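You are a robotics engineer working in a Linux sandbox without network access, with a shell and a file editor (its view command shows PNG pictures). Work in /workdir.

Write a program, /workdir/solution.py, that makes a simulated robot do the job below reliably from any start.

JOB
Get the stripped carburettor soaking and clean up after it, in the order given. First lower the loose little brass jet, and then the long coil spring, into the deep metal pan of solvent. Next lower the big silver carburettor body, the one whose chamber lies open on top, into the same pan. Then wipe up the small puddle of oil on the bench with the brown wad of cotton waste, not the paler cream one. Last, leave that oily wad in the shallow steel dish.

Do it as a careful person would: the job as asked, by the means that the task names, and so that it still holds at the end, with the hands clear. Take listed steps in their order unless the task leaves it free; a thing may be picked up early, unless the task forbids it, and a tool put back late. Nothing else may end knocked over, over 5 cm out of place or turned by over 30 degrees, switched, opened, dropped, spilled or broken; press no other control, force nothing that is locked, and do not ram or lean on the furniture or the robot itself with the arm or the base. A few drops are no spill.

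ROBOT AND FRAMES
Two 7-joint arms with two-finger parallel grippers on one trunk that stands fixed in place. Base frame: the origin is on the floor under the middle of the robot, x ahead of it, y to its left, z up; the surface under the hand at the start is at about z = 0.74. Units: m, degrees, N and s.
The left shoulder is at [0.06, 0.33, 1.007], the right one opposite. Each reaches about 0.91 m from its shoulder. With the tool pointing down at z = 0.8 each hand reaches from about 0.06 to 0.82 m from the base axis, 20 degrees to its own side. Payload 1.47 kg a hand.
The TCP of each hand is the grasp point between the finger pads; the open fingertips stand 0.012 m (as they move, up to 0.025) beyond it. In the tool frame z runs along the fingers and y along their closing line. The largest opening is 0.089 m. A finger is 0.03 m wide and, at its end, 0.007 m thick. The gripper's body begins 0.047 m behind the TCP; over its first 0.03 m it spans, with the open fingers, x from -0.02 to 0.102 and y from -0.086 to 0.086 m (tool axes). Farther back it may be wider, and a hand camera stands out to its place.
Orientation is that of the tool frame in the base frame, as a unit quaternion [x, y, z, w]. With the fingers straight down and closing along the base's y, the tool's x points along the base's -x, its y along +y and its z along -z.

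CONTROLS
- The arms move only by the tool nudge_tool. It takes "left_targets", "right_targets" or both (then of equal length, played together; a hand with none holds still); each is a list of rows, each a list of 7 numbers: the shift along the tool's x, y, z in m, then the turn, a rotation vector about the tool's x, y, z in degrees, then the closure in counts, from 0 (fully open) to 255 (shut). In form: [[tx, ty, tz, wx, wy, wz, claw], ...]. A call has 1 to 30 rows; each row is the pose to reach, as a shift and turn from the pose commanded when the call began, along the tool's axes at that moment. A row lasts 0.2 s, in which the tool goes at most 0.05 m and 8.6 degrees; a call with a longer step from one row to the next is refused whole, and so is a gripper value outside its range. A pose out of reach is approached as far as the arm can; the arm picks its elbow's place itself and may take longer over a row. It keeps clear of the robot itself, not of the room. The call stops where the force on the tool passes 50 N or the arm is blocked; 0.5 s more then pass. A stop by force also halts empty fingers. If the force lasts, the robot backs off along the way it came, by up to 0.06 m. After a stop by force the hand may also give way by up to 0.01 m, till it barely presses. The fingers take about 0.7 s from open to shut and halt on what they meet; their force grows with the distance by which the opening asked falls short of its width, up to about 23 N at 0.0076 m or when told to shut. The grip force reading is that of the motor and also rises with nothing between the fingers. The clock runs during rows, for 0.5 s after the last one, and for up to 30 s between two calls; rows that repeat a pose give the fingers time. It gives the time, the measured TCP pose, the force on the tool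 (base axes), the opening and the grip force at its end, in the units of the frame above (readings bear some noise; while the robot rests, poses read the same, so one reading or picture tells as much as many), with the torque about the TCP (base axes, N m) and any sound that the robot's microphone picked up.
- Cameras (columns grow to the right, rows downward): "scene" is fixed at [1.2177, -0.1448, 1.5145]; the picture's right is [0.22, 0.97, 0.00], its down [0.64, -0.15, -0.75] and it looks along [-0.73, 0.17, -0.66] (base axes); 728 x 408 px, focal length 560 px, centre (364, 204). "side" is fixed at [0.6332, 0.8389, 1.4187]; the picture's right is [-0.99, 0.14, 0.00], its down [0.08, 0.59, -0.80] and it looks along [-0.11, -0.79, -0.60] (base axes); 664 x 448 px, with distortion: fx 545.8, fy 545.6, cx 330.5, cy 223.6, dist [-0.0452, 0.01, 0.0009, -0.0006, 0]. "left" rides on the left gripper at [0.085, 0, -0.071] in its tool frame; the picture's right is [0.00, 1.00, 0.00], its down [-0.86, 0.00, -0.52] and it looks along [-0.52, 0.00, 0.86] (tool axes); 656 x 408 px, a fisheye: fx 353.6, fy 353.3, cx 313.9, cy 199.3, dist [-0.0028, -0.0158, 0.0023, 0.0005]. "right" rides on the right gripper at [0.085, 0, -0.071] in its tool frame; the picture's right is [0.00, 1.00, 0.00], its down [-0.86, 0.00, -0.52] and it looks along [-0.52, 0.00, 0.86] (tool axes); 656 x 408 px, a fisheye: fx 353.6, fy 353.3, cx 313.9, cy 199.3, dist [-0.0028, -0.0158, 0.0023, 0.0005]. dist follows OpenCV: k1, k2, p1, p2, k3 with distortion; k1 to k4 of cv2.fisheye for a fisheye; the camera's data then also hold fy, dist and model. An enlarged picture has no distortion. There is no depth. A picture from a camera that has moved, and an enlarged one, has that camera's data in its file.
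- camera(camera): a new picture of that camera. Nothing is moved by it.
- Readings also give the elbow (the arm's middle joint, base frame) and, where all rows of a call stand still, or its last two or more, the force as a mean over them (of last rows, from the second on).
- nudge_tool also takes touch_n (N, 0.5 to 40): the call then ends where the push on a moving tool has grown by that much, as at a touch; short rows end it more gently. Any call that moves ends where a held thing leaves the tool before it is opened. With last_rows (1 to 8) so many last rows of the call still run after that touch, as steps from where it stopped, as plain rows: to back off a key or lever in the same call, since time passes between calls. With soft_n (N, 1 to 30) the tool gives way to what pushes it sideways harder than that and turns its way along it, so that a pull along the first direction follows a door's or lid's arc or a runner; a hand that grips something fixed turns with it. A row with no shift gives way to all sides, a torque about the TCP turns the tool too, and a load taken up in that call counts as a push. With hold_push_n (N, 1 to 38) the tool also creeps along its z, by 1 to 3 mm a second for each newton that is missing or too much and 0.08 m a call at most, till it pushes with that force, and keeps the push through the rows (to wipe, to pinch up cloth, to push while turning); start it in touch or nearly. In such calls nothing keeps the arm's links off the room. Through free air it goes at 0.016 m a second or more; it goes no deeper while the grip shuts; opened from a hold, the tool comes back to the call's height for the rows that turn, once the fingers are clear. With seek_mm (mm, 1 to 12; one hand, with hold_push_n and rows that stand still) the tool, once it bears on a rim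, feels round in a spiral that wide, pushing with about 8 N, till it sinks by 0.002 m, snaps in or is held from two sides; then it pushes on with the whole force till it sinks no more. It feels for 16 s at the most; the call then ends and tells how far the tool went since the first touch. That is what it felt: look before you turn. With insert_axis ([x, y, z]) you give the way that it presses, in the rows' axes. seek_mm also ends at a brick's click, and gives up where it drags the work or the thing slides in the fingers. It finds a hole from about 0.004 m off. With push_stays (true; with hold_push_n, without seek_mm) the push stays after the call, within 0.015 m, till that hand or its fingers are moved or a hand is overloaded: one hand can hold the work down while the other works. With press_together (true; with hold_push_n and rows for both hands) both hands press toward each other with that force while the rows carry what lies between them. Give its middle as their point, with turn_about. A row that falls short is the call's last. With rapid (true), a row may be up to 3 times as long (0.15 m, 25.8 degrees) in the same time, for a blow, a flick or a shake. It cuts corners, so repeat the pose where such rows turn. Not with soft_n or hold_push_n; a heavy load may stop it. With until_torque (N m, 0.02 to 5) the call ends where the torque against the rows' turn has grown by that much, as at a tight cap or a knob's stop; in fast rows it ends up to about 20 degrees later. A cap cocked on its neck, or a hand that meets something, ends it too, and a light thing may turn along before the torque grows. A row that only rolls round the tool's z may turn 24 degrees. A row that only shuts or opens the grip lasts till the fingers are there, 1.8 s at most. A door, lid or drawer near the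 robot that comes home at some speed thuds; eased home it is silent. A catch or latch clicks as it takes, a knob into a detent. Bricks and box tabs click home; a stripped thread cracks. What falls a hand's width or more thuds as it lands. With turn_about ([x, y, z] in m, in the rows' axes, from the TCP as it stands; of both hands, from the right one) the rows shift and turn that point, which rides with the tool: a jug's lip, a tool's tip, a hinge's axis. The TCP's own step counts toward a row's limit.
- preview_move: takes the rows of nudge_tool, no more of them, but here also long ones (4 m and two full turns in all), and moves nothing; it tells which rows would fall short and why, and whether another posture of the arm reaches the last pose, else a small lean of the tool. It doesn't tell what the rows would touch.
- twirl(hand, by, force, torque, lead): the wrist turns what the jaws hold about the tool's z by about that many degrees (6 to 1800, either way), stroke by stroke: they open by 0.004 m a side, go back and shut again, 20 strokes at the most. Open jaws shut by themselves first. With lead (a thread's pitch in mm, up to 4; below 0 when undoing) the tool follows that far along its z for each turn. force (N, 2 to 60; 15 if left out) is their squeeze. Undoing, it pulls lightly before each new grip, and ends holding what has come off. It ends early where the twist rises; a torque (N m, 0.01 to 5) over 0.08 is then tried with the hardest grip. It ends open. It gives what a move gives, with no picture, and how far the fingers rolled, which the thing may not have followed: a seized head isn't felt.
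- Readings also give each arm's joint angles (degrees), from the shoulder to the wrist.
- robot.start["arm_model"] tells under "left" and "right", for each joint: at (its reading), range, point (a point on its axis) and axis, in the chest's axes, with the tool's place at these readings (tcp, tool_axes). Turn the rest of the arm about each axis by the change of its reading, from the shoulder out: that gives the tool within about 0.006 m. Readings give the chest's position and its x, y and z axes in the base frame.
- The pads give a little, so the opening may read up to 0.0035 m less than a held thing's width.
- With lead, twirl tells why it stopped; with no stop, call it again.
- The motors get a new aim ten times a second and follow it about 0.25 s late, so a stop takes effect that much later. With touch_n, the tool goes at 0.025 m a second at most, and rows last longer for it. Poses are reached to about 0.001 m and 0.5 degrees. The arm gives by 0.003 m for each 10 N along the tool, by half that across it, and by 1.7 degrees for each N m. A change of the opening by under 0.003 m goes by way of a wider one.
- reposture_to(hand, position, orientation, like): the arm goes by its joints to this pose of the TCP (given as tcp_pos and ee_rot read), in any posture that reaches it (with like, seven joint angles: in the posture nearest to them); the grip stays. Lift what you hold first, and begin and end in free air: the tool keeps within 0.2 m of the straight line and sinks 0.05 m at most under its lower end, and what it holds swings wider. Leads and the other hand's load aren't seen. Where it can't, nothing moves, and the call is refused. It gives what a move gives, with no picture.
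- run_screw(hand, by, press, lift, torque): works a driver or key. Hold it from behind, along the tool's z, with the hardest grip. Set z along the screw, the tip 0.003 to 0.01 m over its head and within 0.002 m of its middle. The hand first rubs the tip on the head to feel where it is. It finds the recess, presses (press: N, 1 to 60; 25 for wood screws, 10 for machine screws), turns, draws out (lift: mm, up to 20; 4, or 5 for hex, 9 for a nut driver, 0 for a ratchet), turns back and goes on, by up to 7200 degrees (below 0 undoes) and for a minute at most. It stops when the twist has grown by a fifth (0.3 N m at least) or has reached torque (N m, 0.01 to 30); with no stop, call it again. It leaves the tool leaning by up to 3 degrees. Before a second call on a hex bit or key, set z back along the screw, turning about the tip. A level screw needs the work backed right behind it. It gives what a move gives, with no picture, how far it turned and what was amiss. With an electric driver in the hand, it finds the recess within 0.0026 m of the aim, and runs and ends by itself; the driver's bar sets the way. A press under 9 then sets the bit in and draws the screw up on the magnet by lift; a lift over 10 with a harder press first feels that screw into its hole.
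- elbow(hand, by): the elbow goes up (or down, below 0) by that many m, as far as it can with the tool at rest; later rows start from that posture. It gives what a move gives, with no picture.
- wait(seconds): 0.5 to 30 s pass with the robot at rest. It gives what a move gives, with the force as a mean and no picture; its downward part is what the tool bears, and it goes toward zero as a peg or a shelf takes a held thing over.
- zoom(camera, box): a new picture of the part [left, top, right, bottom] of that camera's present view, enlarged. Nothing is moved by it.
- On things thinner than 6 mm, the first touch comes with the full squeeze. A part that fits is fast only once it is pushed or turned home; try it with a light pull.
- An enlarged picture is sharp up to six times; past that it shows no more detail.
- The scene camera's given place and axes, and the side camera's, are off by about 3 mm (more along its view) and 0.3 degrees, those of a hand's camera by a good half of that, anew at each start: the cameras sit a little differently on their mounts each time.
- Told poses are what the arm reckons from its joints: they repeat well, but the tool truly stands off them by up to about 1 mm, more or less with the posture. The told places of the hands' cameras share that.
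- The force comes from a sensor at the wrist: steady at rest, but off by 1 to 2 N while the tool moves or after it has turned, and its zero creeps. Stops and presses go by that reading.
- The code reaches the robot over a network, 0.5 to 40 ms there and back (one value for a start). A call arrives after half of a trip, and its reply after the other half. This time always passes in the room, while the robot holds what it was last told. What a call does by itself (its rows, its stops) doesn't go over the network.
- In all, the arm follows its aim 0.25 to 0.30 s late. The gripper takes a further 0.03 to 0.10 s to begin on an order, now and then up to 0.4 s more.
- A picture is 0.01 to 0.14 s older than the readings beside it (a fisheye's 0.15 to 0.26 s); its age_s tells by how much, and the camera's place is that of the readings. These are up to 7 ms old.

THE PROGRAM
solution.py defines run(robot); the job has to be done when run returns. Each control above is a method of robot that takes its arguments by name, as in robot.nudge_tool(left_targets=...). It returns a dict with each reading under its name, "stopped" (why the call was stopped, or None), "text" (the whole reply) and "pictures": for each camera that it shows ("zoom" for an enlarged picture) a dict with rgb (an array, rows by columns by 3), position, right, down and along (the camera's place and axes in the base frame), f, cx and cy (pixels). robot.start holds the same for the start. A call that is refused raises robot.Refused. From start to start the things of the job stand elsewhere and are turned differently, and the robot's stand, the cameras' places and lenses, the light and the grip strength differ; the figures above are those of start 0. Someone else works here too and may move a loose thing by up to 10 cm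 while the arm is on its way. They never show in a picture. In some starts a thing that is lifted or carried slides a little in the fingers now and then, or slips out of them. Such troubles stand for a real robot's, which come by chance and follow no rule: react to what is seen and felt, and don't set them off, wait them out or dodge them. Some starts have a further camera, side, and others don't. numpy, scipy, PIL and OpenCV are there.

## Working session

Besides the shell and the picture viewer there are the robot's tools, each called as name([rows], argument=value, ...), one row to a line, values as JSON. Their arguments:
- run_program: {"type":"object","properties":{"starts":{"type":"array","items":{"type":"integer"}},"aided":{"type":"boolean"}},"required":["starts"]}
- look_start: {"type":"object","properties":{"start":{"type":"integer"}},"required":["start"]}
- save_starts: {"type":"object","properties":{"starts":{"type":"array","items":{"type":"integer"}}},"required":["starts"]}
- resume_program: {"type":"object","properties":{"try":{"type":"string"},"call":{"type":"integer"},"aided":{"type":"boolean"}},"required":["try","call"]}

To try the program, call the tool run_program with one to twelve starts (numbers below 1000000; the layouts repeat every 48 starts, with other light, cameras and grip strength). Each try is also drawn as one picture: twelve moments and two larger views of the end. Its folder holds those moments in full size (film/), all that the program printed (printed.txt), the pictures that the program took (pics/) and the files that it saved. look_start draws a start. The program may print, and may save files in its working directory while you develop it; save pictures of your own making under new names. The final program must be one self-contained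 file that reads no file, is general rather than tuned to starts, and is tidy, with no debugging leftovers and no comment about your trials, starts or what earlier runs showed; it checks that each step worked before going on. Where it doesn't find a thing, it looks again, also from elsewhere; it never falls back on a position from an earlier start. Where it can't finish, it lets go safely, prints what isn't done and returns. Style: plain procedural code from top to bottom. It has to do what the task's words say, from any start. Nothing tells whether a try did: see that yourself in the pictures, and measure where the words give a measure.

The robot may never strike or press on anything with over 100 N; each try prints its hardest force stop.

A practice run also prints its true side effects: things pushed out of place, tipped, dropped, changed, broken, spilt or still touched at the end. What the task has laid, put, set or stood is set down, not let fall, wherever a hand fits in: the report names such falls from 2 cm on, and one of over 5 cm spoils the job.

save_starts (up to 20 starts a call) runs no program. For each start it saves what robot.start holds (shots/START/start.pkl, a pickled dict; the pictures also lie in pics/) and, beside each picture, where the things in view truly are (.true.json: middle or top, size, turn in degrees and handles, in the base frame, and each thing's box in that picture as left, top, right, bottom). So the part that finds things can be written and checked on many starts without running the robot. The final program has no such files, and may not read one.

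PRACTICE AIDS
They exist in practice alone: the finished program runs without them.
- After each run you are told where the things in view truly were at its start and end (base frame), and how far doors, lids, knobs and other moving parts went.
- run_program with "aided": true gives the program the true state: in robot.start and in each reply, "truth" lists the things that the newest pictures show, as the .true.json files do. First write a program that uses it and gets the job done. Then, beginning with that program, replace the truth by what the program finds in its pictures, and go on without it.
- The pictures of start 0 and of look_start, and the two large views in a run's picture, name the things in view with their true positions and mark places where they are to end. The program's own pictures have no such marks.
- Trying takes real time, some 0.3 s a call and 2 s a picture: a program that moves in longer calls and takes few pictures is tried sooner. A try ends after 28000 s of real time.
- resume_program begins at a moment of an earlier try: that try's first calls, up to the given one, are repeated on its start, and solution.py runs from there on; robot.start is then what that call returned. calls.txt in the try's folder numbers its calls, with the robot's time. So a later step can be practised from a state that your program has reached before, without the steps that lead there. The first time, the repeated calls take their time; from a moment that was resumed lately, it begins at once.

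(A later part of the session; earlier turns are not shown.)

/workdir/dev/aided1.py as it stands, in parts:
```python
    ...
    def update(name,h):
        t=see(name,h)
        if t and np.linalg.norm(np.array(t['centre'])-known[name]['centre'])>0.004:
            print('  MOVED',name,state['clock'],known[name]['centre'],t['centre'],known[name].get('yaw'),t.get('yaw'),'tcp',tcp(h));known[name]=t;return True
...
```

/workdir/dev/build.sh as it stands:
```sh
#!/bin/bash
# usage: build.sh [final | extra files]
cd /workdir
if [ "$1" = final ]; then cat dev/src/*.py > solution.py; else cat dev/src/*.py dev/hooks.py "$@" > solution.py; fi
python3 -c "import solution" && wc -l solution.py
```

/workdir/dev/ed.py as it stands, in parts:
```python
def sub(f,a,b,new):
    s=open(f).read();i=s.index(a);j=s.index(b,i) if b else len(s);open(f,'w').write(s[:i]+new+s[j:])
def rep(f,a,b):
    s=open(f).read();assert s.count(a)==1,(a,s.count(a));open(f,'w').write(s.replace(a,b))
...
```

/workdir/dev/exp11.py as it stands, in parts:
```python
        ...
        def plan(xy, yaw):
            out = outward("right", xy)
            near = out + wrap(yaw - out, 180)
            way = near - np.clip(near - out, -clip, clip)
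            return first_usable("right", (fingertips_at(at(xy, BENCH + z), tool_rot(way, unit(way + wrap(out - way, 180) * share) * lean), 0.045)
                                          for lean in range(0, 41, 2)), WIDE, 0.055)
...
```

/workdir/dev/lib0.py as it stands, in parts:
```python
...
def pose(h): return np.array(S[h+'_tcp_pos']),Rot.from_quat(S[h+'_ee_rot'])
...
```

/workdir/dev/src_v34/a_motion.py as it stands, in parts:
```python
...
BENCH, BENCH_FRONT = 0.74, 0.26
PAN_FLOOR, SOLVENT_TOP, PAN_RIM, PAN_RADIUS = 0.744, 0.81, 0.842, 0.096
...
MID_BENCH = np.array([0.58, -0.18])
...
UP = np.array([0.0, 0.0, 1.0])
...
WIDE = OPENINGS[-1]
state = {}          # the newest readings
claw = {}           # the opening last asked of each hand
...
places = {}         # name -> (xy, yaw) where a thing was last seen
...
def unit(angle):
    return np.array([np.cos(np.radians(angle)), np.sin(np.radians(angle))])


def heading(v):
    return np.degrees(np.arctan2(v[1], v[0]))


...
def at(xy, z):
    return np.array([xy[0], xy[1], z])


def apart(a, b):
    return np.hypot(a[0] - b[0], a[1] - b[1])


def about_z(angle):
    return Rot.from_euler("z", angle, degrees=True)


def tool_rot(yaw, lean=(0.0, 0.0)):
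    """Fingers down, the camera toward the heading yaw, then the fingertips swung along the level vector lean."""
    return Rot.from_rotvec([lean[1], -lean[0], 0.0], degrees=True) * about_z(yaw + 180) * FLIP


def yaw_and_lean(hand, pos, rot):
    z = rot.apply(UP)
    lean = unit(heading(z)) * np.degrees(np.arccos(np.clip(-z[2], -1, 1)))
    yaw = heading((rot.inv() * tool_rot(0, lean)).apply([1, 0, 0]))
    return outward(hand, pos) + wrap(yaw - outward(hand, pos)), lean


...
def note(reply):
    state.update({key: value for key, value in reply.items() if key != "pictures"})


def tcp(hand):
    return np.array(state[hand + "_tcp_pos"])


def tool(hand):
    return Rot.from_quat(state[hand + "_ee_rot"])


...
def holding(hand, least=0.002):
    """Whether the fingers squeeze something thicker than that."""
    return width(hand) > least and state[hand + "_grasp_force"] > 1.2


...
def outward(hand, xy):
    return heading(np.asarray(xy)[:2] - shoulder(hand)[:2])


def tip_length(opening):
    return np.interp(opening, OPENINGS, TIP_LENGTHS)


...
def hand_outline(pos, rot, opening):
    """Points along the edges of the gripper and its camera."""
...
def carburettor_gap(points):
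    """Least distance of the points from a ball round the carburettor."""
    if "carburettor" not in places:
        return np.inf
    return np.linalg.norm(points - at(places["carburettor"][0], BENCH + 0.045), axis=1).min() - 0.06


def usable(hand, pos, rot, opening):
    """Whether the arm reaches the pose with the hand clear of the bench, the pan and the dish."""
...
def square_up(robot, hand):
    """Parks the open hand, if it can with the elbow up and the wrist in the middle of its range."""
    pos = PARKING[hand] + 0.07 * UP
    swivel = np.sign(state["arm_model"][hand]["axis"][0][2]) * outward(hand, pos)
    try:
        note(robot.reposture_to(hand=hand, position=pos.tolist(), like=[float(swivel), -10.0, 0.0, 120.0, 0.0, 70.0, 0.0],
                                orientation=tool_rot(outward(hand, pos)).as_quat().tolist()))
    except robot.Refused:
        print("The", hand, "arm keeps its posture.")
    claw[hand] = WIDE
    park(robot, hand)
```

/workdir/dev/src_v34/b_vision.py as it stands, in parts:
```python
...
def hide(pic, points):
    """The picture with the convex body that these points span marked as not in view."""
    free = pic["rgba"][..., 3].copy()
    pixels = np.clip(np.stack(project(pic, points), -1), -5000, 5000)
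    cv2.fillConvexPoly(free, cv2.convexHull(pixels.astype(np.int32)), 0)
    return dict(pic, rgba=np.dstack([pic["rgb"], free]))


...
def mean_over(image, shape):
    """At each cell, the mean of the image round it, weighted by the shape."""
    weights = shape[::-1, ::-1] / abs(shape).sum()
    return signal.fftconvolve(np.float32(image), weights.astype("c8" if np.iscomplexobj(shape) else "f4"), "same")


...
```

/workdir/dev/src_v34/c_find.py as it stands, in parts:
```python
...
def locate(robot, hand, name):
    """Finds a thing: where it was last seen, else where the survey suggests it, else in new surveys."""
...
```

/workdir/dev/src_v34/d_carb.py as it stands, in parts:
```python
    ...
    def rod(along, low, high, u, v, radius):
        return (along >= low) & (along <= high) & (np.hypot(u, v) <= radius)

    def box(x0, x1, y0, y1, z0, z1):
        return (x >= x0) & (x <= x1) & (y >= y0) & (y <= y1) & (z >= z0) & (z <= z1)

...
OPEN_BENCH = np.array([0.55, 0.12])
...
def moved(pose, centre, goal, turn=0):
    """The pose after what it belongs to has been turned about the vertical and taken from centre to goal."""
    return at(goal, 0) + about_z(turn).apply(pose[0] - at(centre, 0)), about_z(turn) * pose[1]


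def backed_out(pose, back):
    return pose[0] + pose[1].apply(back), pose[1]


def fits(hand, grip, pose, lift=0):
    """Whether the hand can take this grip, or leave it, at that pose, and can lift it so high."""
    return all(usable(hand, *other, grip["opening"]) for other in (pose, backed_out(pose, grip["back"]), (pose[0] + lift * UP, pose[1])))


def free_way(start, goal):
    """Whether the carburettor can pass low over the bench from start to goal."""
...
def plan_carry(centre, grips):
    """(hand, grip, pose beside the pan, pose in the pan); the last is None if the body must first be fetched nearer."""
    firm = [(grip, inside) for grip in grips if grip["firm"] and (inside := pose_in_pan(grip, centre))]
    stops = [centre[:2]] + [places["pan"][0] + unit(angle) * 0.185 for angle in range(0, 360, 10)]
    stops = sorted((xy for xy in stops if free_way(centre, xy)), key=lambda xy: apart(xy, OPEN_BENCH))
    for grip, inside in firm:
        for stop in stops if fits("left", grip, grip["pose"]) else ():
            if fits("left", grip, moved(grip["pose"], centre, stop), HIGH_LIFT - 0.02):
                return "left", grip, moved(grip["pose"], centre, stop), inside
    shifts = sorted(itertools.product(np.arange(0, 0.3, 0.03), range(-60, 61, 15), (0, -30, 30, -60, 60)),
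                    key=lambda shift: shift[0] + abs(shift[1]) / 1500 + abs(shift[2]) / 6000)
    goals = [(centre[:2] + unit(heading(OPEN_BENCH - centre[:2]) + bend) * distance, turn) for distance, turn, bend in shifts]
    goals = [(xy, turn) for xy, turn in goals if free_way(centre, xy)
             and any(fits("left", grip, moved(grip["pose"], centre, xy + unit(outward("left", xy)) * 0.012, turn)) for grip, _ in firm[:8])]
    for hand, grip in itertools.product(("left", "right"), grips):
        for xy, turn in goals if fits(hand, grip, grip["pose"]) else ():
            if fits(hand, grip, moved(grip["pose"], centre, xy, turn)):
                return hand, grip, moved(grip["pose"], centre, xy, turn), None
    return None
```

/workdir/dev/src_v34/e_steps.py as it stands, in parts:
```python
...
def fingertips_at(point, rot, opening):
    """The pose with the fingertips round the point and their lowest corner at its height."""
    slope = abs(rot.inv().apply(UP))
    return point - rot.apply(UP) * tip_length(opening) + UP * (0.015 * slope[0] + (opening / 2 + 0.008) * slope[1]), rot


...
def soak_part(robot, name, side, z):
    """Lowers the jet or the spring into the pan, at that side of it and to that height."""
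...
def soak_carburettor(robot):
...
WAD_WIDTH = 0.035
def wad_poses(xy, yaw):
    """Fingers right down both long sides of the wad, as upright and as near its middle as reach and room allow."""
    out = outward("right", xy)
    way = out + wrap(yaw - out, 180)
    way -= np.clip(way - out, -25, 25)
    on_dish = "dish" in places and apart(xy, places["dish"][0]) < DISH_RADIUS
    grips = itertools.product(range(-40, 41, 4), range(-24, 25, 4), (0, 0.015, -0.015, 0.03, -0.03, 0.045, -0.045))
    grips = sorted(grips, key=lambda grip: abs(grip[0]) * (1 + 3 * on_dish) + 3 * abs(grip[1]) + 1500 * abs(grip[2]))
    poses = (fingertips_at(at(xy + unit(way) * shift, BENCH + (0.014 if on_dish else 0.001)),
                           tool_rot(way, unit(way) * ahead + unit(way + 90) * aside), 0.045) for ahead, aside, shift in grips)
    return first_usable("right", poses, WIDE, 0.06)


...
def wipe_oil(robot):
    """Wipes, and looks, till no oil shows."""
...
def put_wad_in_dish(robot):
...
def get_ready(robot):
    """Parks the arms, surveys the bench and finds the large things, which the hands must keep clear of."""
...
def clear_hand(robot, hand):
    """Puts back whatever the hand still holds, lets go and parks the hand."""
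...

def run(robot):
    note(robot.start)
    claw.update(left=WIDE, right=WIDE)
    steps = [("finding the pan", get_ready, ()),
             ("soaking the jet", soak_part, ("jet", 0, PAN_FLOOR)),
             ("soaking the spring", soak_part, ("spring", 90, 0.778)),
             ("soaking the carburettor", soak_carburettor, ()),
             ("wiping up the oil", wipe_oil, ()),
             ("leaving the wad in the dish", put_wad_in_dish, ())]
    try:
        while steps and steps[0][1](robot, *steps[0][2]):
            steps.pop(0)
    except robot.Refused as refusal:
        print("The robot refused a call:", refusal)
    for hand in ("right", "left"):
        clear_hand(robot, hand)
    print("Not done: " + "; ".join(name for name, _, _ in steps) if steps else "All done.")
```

View /workdir/dev/m.png

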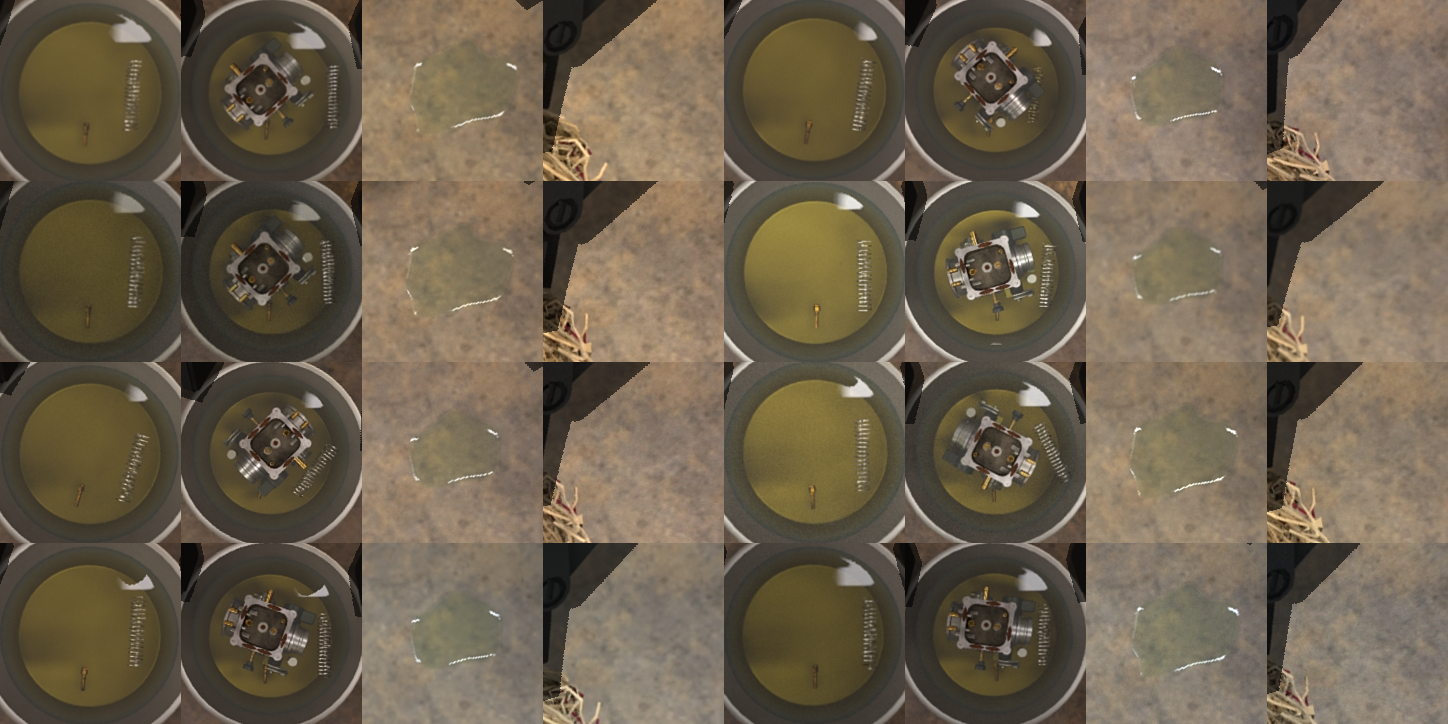

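```bash
cd /workdir; awk 'length>120 {print FILENAME":"FNR": "length}' dev/src/*.py | wc -l; awk 'length>120 {print FILENAME":"FNR": "$0}' dev/src/*.py; dev/build.sh final; python3 -m pyflakes solution.py 2>&1 | head; python3 - <<'EOF'
import ast,re
s=open('/workdir/solution.py').read();t=ast.parse(s)
names=[n.name for n in t.body if isinstance(n,ast.FunctionDef)]+[x.id for n in t.body if isinstance(n,ast.Assign) for tg in n.targets for x in ast.walk(tg) if isinstance(x,ast.Name)]
print([n for n in names if len(re.findall(r'\b'+n+r'\b',s))<2])
EOF
```

```text
29
dev/src/a_motion.py:188:     poses = [(start + (pos - start) * s, tool_rot(yaw0 + (yaw1 - yaw0) * s, lean0 + (lean1 - lean0) * s)) for s in shares]
dev/src/a_motion.py:226:         note(robot.reposture_to(hand=hand, position=pos.tolist(), like=[float(swivel), -10.0, 0.0, 120.0, 0.0, 70.0, 0.0],
dev/src/b_vision.py:33:     link = [(half - 0.002, tip - 0.04), (half + 0.018, tip - 0.04), (0.0, -0.047), (0.053 + 0.4 * opening, -0.035 - 0.35 * opening)]
dev/src/b_vision.py:49:         pic = hide(pic, tcp(hand) + tool(hand).apply(list(itertools.product((-0.07, 0.07), (-0.035, 0.035), (0, 0.03)))))
dev/src/b_vision.py:59:         xy = min((xy + unit(outward(hand, xy) + side) * 0.18 for side in (90, -90)), key=lambda aside: apart(aside, MID_BENCH))
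dev/src/b_vision.py:172:     fit = mean_over(weight * (dx * dx - dy * dy), ring * np.cos(angle)) + mean_over(weight * 2 * dx * dy, ring * np.sin(angle))
dev/src/b_vision.py:229:     """Expected brightness and redness of the open chamber's flange with its shreds of gasket, and the band they cover."""
dev/src/b_vision.py:233:     shreds = [(-26.2, 9, 2.3, 8.7), (26.2, -6, 2.3, 8.7), (4, 25.1, 8.7, 2.3), (-8, -25.1, 8.7, 2.3), (10, -25.1, 8.7, 2.3)]
dev/src/c_find.py:3: SURVEYS = [[("right", (0.40, -0.22)), ("right", (0.68, -0.18)), ("left", (0.76, 0.20)), ("left", (0.57, 0.28)), ("left", (0.33, 0.13))],
dev/src/c_find.py:47:     """Holds the hand at the first of the two poses that plan(xy, yaw) gives for a thing, and sees that it is still there.
dev/src/d_carb.py:22:     barrel = rod(x, -44.5, 55, y, z - 44, np.interp(x, [-41, -40, -18, 17], [25, 23, 20, 18.5])) | box(-15, 17, -20, 20, 20, 60)
dev/src/d_carb.py:24:     chamber = box(-26, 26, -25, 25, 60, 72) | box(-28.6, 28.6, -27.4, 27.4, 72, 77) | rod(z, 67, 77, abs(x) - 26.2, abs(y) - 24.9, 4.8)
dev/src/d_carb.py:29:     linkage = box(14, 39, -42, -22, 12, 14) | box(22, 48, -44, -38, 36, 55) | rod(z, 55, 87, x - 43, y + 25.5, 2.5 + 2.7 * (z > 76))
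dev/src/d_carb.py:32:              | rod(x, -41, -26, abs(y) - 8.5, z - 67, 2.3) | rod(y, -43, -20, x - 0.5, z - 53, 1.8) | rod(x, 27, 27 + step, y, z - 44, 13))
dev/src/d_carb.py:51:     """For each height and colour, how much worse than bare bench it explains each mm of the first picture's top view."""
dev/src/d_carb.py:84:     rough_table, fine_table = (ndimage.gaussian_filter(table, (0, 0.4 * mm, 0.4 * mm))[:, ::mm, ::mm].copy() for mm in (3, 2))
dev/src/d_carb.py:123:         grips.append(dict(pose=(corner + rot.apply([0.015, 0, -tip_length(0.055)]), rot), back=rot.inv().apply(0.045 * UP),
dev/src/d_carb.py:129:     """(unsteadiness, fingertips' place, depth, width) of the ways to close, in that turn of the tool, on sturdy points."""
dev/src/d_carb.py:150:         found.append((0.7 * lever + 8 * wedge + 3 * skew + off_pad, rot.apply([(x - half) * res, across, (tip - half) * res]), (tip - top) * res, reach.sum()))
dev/src/d_carb.py:185:     return all(usable(hand, *other, grip["opening"]) for other in (pose, backed_out(pose, grip["back"]), (pose[0] + lift * UP, pose[1])))
dev/src/d_carb.py:202:     turns = [about_z(turn) * start for start in (rot, tool_rot(yaw_and_lean("left", pos, rot)[0])) for turn in sorted(range(-180, 180, 15), key=abs)]
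dev/src/d_carb.py:218:     goals = [(centre[:2] + unit(heading(OPEN_BENCH - centre[:2]) + bend) * distance, turn) for distance, turn, bend in shifts]
dev/src/d_carb.py:220:              and any(fits("left", grip, moved(grip["pose"], centre, xy + unit(outward("left", xy)) * 0.012, turn)) for grip, _ in firm[:8])]
dev/src/e_steps.py:55:     """Holds a small part low in the pan, as near the wall as the hand fits, which leaves the middle to the carburettor."""
dev/src/e_steps.py:57:     poses = (fingertips_at(at(pan + unit(out + side) * radius, z), tool_rot(out, unit(out + side) * 17 + unit(out) * lean), 0.02)
dev/src/e_steps.py:85:         if apart(pos, pan) < 0.19 or not usable("left", pos, rot, 0.03) or carburettor_gap(hand_outline(pos, rot, 0.03)) < 0.02:
dev/src/e_steps.py:228:                            tool_rot(way, unit(way) * ahead + unit(way + 90) * aside), 0.045) for ahead, aside, shift in grips)
dev/src/e_steps.py:312:         pos, rot = fingertips_at(at(dish - unit(way) * np.clip(ahead, -0.025, 0.025), BENCH + 0.008), tool_rot(way), WAD_WIDTH)
dev/src/e_steps.py:318:             if locate(robot, "right", "wad") and locate(robot, "right", "dish") and apart(places["wad"][0], places["dish"][0]) < 0.03:
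1205 solution.py
python3.13: No module named pyflakes
['run']
```

```bash
cd /workdir; cat dev/ed.py; cat > /tmp/tidy1.py <<'EOF'
exec(open('/workdir/dev/ed.py').read())
rep(M,'''    poses = [(start + (pos - start) * s, tool_rot(yaw0 + (yaw1 - yaw0) * s, lean0 + (lean1 - lean0) * s)) for s in shares]
''','''    poses = [(start + (pos - start) * s, tool_rot(yaw0 + (yaw1 - yaw0) * s, lean0 + (lean1 - lean0) * s))
             for s in shares]
''')
rep(M,'''    swivel = np.sign(state["arm_model"][hand]["axis"][0][2]) * outward(hand, pos)
    try:
        note(robot.reposture_to(hand=hand, position=pos.tolist(), like=[float(swivel), -10.0, 0.0, 120.0, 0.0, 70.0, 0.0],
                                orientation=tool_rot(outward(hand, pos)).as_quat().tolist()))
''','''    swivel = float(np.sign(state["arm_model"][hand]["axis"][0][2]) * outward(hand, pos))
    try:
        note(robot.reposture_to(hand=hand, position=pos.tolist(), like=[swivel, -10.0, 0.0, 120.0, 0.0, 70.0, 0.0],
                                orientation=tool_rot(outward(hand, pos)).as_quat().tolist()))
''')
rep(V,'''    link = [(half - 0.002, tip - 0.04), (half + 0.018, tip - 0.04), (0.0, -0.047), (0.053 + 0.4 * opening, -0.035 - 0.35 * opening)]
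''','''    link = [(half - 0.002, tip - 0.04), (half + 0.018, tip - 0.04),
            (0.0, -0.047), (0.053 + 0.4 * opening, -0.035 - 0.35 * opening)]
''')
rep(V,'''        pic = hide(pic, tcp(hand) + tool(hand).apply(list(itertools.product((-0.07, 0.07), (-0.035, 0.035), (0, 0.03)))))
''','''        load = list(itertools.product((-0.07, 0.07), (-0.035, 0.035), (0, 0.03)))
        pic = hide(pic, tcp(hand) + tool(hand).apply(load))
''')
rep(V,'''        xy = min((xy + unit(outward(hand, xy) + side) * 0.18 for side in (90, -90)), key=lambda aside: apart(aside, MID_BENCH))
''','''        beside = [xy + unit(outward(hand, xy) + side) * 0.18 for side in (90, -90)]
        xy = min(beside, key=lambda place: apart(place, MID_BENCH))
''')
rep(V,'''    fit = mean_over(weight * (dx * dx - dy * dy), ring * np.cos(angle)) + mean_over(weight * 2 * dx * dy, ring * np.sin(angle))
''','''    fit = (mean_over(weight * (dx * dx - dy * dy), ring * np.cos(angle))
           + mean_over(weight * 2 * dx * dy, ring * np.sin(angle)))
''')
rep(V,'''"""Expected brightness and redness of the open chamber's flange with its shreds of gasket, and the band they cover."""''',
 '''"""Expected brightness and redness of the open chamber's flange and shreds of gasket, and the band they cover."""''')
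rep(V,'''    shreds = [(-26.2, 9, 2.3, 8.7), (26.2, -6, 2.3, 8.7), (4, 25.1, 8.7, 2.3), (-8, -25.1, 8.7, 2.3), (10, -25.1, 8.7, 2.3)]
''','''    shreds = [(-26.2, 9, 2.3, 8.7), (26.2, -6, 2.3, 8.7),
              (4, 25.1, 8.7, 2.3), (-8, -25.1, 8.7, 2.3), (10, -25.1, 8.7, 2.3)]
''')
rep(F,'''SURVEYS = [[("right", (0.40, -0.22)), ("right", (0.68, -0.18)), ("left", (0.76, 0.20)), ("left", (0.57, 0.28)), ("left", (0.33, 0.13))],
''','''# Two rounds of viewpoints that cover the bench: first its middle, then its outskirts.
SURVEYS = [[("right", (0.40, -0.22)), ("right", (0.68, -0.18)),
            ("left", (0.76, 0.20)), ("left", (0.57, 0.28)), ("left", (0.33, 0.13))],
''')
rep(F,'''    """Holds the hand at the first of the two poses that plan(xy, yaw) gives for a thing, and sees that it is still there.
''','''    """Takes the hand to the first of the two poses that plan(xy, yaw) gives for a thing, and sees it is still there.
''')
rep(C,'''    barrel = rod(x, -44.5, 55, y, z - 44, np.interp(x, [-41, -40, -18, 17], [25, 23, 20, 18.5])) | box(-15, 17, -20, 20, 20, 60)
''','''    barrel = (rod(x, -44.5, 55, y, z - 44, np.interp(x, [-41, -40, -18, 17], [25, 23, 20, 18.5]))
              | box(-15, 17, -20, 20, 20, 60))
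''')
rep(C,'''    chamber = box(-26, 26, -25, 25, 60, 72) | box(-28.6, 28.6, -27.4, 27.4, 72, 77) | rod(z, 67, 77, abs(x) - 26.2, abs(y) - 24.9, 4.8)
''','''    chamber = (box(-26, 26, -25, 25, 60, 72) | box(-28.6, 28.6, -27.4, 27.4, 72, 77)
               | rod(z, 67, 77, abs(x) - 26.2, abs(y) - 24.9, 4.8))
''')
rep(C,'''    linkage = box(14, 39, -42, -22, 12, 14) | box(22, 48, -44, -38, 36, 55) | rod(z, 55, 87, x - 43, y + 25.5, 2.5 + 2.7 * (z > 76))
''','''    linkage = (box(14, 39, -42, -22, 12, 14) | box(22, 48, -44, -38, 36, 55)
               | rod(z, 55, 87, x - 43, y + 25.5, 2.5 + 2.7 * (z > 76)))
''')
rep(C,'''             | rod(x, -41, -26, abs(y) - 8.5, z - 67, 2.3) | rod(y, -43, -20, x - 0.5, z - 53, 1.8) | rod(x, 27, 27 + step, y, z - 44, 13))
''','''             | rod(x, -41, -26, abs(y) - 8.5, z - 67, 2.3) | rod(y, -43, -20, x - 0.5, z - 53, 1.8)
             | rod(x, 27, 27 + step, y, z - 44, 13))
''')
rep(C,'''"""For each height and colour, how much worse than bare bench it explains each mm of the first picture's top view."""''',
 '''"""For each height and colour, how much worse than bare bench it explains each mm of the first top view."""''')
rep(C,'''    rough_table, fine_table = (ndimage.gaussian_filter(table, (0, 0.4 * mm, 0.4 * mm))[:, ::mm, ::mm].copy() for mm in (3, 2))
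''','''    rough_table, fine_table = (ndimage.gaussian_filter(table, (0, 0.4 * mm, 0.4 * mm))[:, ::mm, ::mm].copy()
                               for mm in (3, 2))
''')
rep(C,'''        grips.append(dict(pose=(corner + rot.apply([0.015, 0, -tip_length(0.055)]), rot), back=rot.inv().apply(0.045 * UP),
                          opening=0.072 if is_firm else 0.08, width=0.056, firm=is_firm))
''','''        grips.append(dict(pose=(corner + rot.apply([0.015, 0, -tip_length(0.055)]), rot), width=0.056, firm=is_firm,
                          back=rot.inv().apply(0.045 * UP), opening=0.072 if is_firm else 0.08))
''')
rep(C,'''"""(unsteadiness, fingertips' place, depth, width) of the ways to close, in that turn of the tool, on sturdy points."""''',
 '''"""(unsteadiness, fingertips' place, depth, width) of the ways to close on sturdy points with the tool so turned."""''')
rep(C,'''        found.append((0.7 * lever + 8 * wedge + 3 * skew + off_pad, rot.apply([(x - half) * res, across, (tip - half) * res]), (tip - top) * res, reach.sum()))
''','''        tips = rot.apply([(x - half) * res, across, (tip - half) * res])
        found.append((0.7 * lever + 8 * wedge + 3 * skew + off_pad, tips, (tip - top) * res, reach.sum()))
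''')
rep(C,'''    return all(usable(hand, *other, grip["opening"]) for other in (pose, backed_out(pose, grip["back"]), (pose[0] + lift * UP, pose[1])))
''','''    poses = pose, backed_out(pose, grip["back"]), (pose[0] + lift * UP, pose[1])
    return all(usable(hand, pos, rot, grip["opening"]) for pos, rot in poses)
''')
rep(C,'''    turns = [about_z(turn) * start for start in (rot, tool_rot(yaw_and_lean("left", pos, rot)[0])) for turn in sorted(range(-180, 180, 15), key=abs)]
''','''    straight = tool_rot(yaw_and_lean("left", pos, rot)[0])
    turns = [about_z(turn) * start for start in (rot, straight) for turn in sorted(range(-180, 180, 15), key=abs)]
''')
rep(C,'''    shifts = sorted(itertools.product(np.arange(0, 0.3, 0.03), range(-60, 61, 15), (0, -30, 30, -60, 60)),
                    key=lambda shift: shift[0] + abs(shift[1]) / 1500 + abs(shift[2]) / 6000)
    goals = [(centre[:2] + unit(heading(OPEN_BENCH - centre[:2]) + bend) * distance, turn) for distance, turn, bend in shifts]
    goals = [(xy, turn) for xy, turn in goals if free_way(centre, xy)
             and any(fits("left", grip, moved(grip["pose"], centre, xy + unit(outward("left", xy)) * 0.012, turn)) for grip, _ in firm[:8])]
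''','''    shifts = sorted(itertools.product(np.arange(0, 0.3, 0.03), range(-60, 61, 15), (0, -30, 30, -60, 60)),
                    key=lambda shift: shift[0] + abs(shift[1]) / 1500 + abs(shift[2]) / 6000)
    goals = []
    for distance, turn, bend in shifts:
        xy = centre[:2] + unit(heading(OPEN_BENCH - centre[:2]) + bend) * distance
        farther = xy + unit(outward("left", xy)) * 0.012
        if free_way(centre, xy) and any(fits("left", grip, moved(grip["pose"], centre, farther, turn))
                                        for grip, _ in firm[:8]):
            goals.append((xy, turn))
''')
rep(S,'''"""Holds a small part low in the pan, as near the wall as the hand fits, which leaves the middle to the carburettor."""''',
 '''"""Holds a small part low in the pan, as near the wall as the hand fits, to leave room for the carburettor."""''')
rep(S,'''    poses = (fingertips_at(at(pan + unit(out + side) * radius, z), tool_rot(out, unit(out + side) * 17 + unit(out) * lean), 0.02)
''','''    aside = unit(out + side)
    poses = (fingertips_at(at(pan + aside * radius, z), tool_rot(out, aside * 17 + unit(out) * lean), 0.02)
''')
rep(S,'''        if apart(pos, pan) < 0.19 or not usable("left", pos, rot, 0.03) or carburettor_gap(hand_outline(pos, rot, 0.03)) < 0.02:
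''','''        clear = usable("left", pos, rot, 0.03) and carburettor_gap(hand_outline(pos, rot, 0.03)) >= 0.02
        if not clear or apart(pos, pan) < 0.19:
''')
rep(S,'''    poses = (fingertips_at(at(xy + unit(way) * shift, BENCH + (0.014 if on_dish else 0.001)),
                           tool_rot(way, unit(way) * ahead + unit(way + 90) * aside), 0.045) for ahead, aside, shift in grips)
''','''    poses = (fingertips_at(at(xy + unit(way) * shift, BENCH + (0.014 if on_dish else 0.001)),
                           tool_rot(way, unit(way) * ahead + unit(way + 90) * aside), 0.045)
             for ahead, aside, shift in grips)
''')
rep(S,'''        pos, rot = fingertips_at(at(dish - unit(way) * np.clip(ahead, -0.025, 0.025), BENCH + 0.008), tool_rot(way), WAD_WIDTH)
''','''        point = at(dish - unit(way) * np.clip(ahead, -0.025, 0.025), BENCH + 0.008)
        pos, rot = fingertips_at(point, tool_rot(way), WAD_WIDTH)
''')
rep(S,'''            if locate(robot, "right", "wad") and locate(robot, "right", "dish") and apart(places["wad"][0], places["dish"][0]) < 0.03:
''','''            both_seen = locate(robot, "right", "wad") and locate(robot, "right", "dish")
            if both_seen and apart(places["wad"][0], places["dish"][0]) < 0.03:
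''')
sub(S,'def run(robot):','"All done.")','''def work(robot, undone):
    """Does the steps in their order, striking each off the list, and stops at one that fails.

    A wad that has been used goes into the dish even if some oil is left.
    """
    if not get_ready(robot) or not soak_part(robot, "jet", 0, PAN_FLOOR):
        return
    undone.remove("soaking the jet")
    if not soak_part(robot, "spring", 90, 0.778):
        return
    undone.remove("soaking the spring")
    if not soak_carburettor(robot):
        return
    undone.remove("soaking the carburettor")
    if wipe_oil(robot):
        undone.remove("wiping up the oil")
    elif not holding("right"):
        return
    if put_wad_in_dish(robot):
        undone.remove("leaving the wad in the dish")


def run(robot):
    note(robot.start)
    claw.update(left=WIDE, right=WIDE)
    undone = ["soaking the jet", "soaking the spring", "soaking the carburettor",
              "wiping up the oil", "leaving the wad in the dish"]
    try:
        work(robot, undone)
    except robot.Refused as refusal:
        print("The robot refused a call:", refusal)
    for hand in ("right", "left"):
        clear_hand(robot, hand)
    print("Not done: " + "; ".join(undone) if undone else ''')
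EOF
python3 /tmp/tidy1.py; tail -45 dev/src/e_steps.py; awk 'length>120 {print FILENAME":"FNR": "$0}' dev/src/*.py
```

```text
def sub(f,a,b,new):
    s=open(f).read();i=s.index(a);j=s.index(b,i) if b else len(s);open(f,'w').write(s[:i]+new+s[j:])
def rep(f,a,b):
    s=open(f).read();assert s.count(a)==1,(a,s.count(a));open(f,'w').write(s.replace(a,b))
M,V,F,C,S=['/workdir/dev/src/'+n+'.py' for n in ('a_motion','b_vision','c_find','d_carb','e_steps')]

def clear_hand(robot, hand):
    """Puts back whatever the hand still holds, lets go and parks the hand."""
    if holding(hand):
        pos, rot = closed_at[hand]
        travel(robot, hand, pos + 0.03 * UP, rot)
        set_down(robot, hand, (pos, rot), 0.003, 2.5)
        let_go(robot, hand, min(WIDE, width(hand) + 0.025))
    park(robot, hand)


def work(robot, undone):
    """Does the steps in their order, striking each off the list, and stops at one that fails.

    A wad that has been used goes into the dish even if some oil is left.
    """
    if not get_ready(robot) or not soak_part(robot, "jet", 0, PAN_FLOOR):
        return
    undone.remove("soaking the jet")
    if not soak_part(robot, "spring", 90, 0.778):
        return
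    undone.remove("soaking the spring")
    if not soak_carburettor(robot):
        return
    undone.remove("soaking the carburettor")
    if wipe_oil(robot):
        undone.remove("wiping up the oil")
    elif not holding("right"):
        return
    if put_wad_in_dish(robot):
        undone.remove("leaving the wad in the dish")


def run(robot):
    note(robot.start)
    claw.update(left=WIDE, right=WIDE)
    undone = ["soaking the jet", "soaking the spring", "soaking the carburettor",
              "wiping up the oil", "leaving the wad in the dish"]
    try:
        work(robot, undone)
    except robot.Refused as refusal:
        print("The robot refused a call:", refusal)
    for hand in ("right", "left"):
        clear_hand(robot, hand)
    print("Not done: " + "; ".join(undone) if undone else "All done.")
```

```bash
cd /workdir; dev/build.sh; cat dev/exp10.py; cat dev/exp9.py
```

```text
1280 solution.py


# dev only: let small things fall mid-carry, then let the real code react
_play = play
_drops = {'jet': 0, 'spring': 0, 'wad': 0}
def play(robot, hand, poses, **options):
    fr = [f for f in _inspect.stack(0)]
    names = [f.function for f in fr]
    what = next((f.frame.f_locals['name'] for f in fr if f.function == 'soak_part'), 'wad' if 'wipe_oil' in names or 'put_wad_in_dish' in names else None)
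    if (what and hand == ('right' if what == 'wad' else 'left') and holding(hand, 0.003) and len(poses) > 4 and 'set_grip' not in names
            and poses[-1][0][2] > 0.86 and _drops[what] < DROPS and RNG.random() < CHANCE):
        _drops[what] += 1
        k = int(RNG.integers(0, min(len(poses), 28) - 2)); start, back = tcp(hand), tool(hand).inv()
        grip = int(np.interp(claw[hand], OPENINGS, COUNTS)); wide = int(np.interp(min(WIDE, width(hand) + (0.05 if what == 'wad' else 0.02)), OPENINGS, COUNTS))
        rows = [[*back.apply(p - start).tolist(), *(back * r).as_rotvec(degrees=True).tolist(), grip if i < k else wide] for i, (p, r) in enumerate(poses[:k + 3])]
        rows += [rows[-1]] * 2 + [rows[-1][:6] + [grip]]
        note(robot.nudge_tool(**{hand + '_targets': rows[-30:] if len(rows) <= 30 else rows[:30]}))
        print('drop', what, _f(tcp(hand)), round(state['clock']))
        state['stopped'] = 'dev drop'
        return False
    return _play(robot, hand, poses, **options)
def dev_run(robot):
    global RNG
    RNG = np.random.default_rng(int(abs(robot.start['left_tcp_pos'][0]) * 1e4) + SEED)
    _run(robot)
SEED, DROPS, CHANCE = 0, 2, 0.45


# dev only: tumble the carburettor on purpose, then let the real code pick it up again
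def dev_run(robot):
    import os
    rng = np.random.default_rng(int(abs(robot.start['left_tcp_pos'][0]) * 1e4) + SEED)
    assert get_ready(robot)
    def truth():
        t = known['stripped carburettor']; return f"{t['centre']} yaw {t['yaw']} tilt {t['tilt']}"
    for k in range(ROUNDS):
        claw['left'] = claw['right'] = WIDE
        if not locate(robot, 'left', 'carburettor'): print('not found'); return
        centre, grips, flange = study_carburettor(robot)
        true0 = known['stripped carburettor']['centre']; plan = plan_carry(centre, grips)
        if not plan: print(k, truth(), 'no plan', len(grips)); return
        hand, grip, stop, inside = plan
        ok = take_carburettor(robot, hand, grip, flange)
        msg = f"{k} {truth()} err {_f(centre - true0)} {hand[0]} {'in' if inside else 'fetch'} w {grip['width']:.3f} ok {ok}"
        if ok:
            z = tcp(hand)[2]
            a = move(robot, hand, tcp(hand) + LOW_LIFT * UP, step=0.004) and grip_holds(hand, grip) and carry(robot, hand, grip, stop[0] + LOW_LIFT * UP, stop[1])
            if a and inside:
                b = carry(robot, hand, grip, stop[0] + 0.10 * UP, stop[1]); robot.camera(camera=hand)
                msg += f" high {b} w {width(hand)} {truth()}"
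                y, l = yaw_and_lean(hand, tcp(hand), tool(hand))
                move(robot, hand, tcp(hand) - rng.uniform(0.03, 0.06) * UP, tool_rot(y, l * 0.3 + unit(rng.uniform(0, 360)) * 25), step=0.015)
                set_grip(robot, hand, WIDE); robot.wait(seconds=2)
            else:
                msg += f" low {a} w {width(hand)}"
                put_down(robot, hand, (at(tcp(hand), z), tool(hand)))
            places['carburettor'] = tcp(hand)[:2], 0.0
            release(robot, hand, grip)
        print(msg)
    print('soak', soak_carburettor(robot), truth())
SEED, ROUNDS = 0, 4
```

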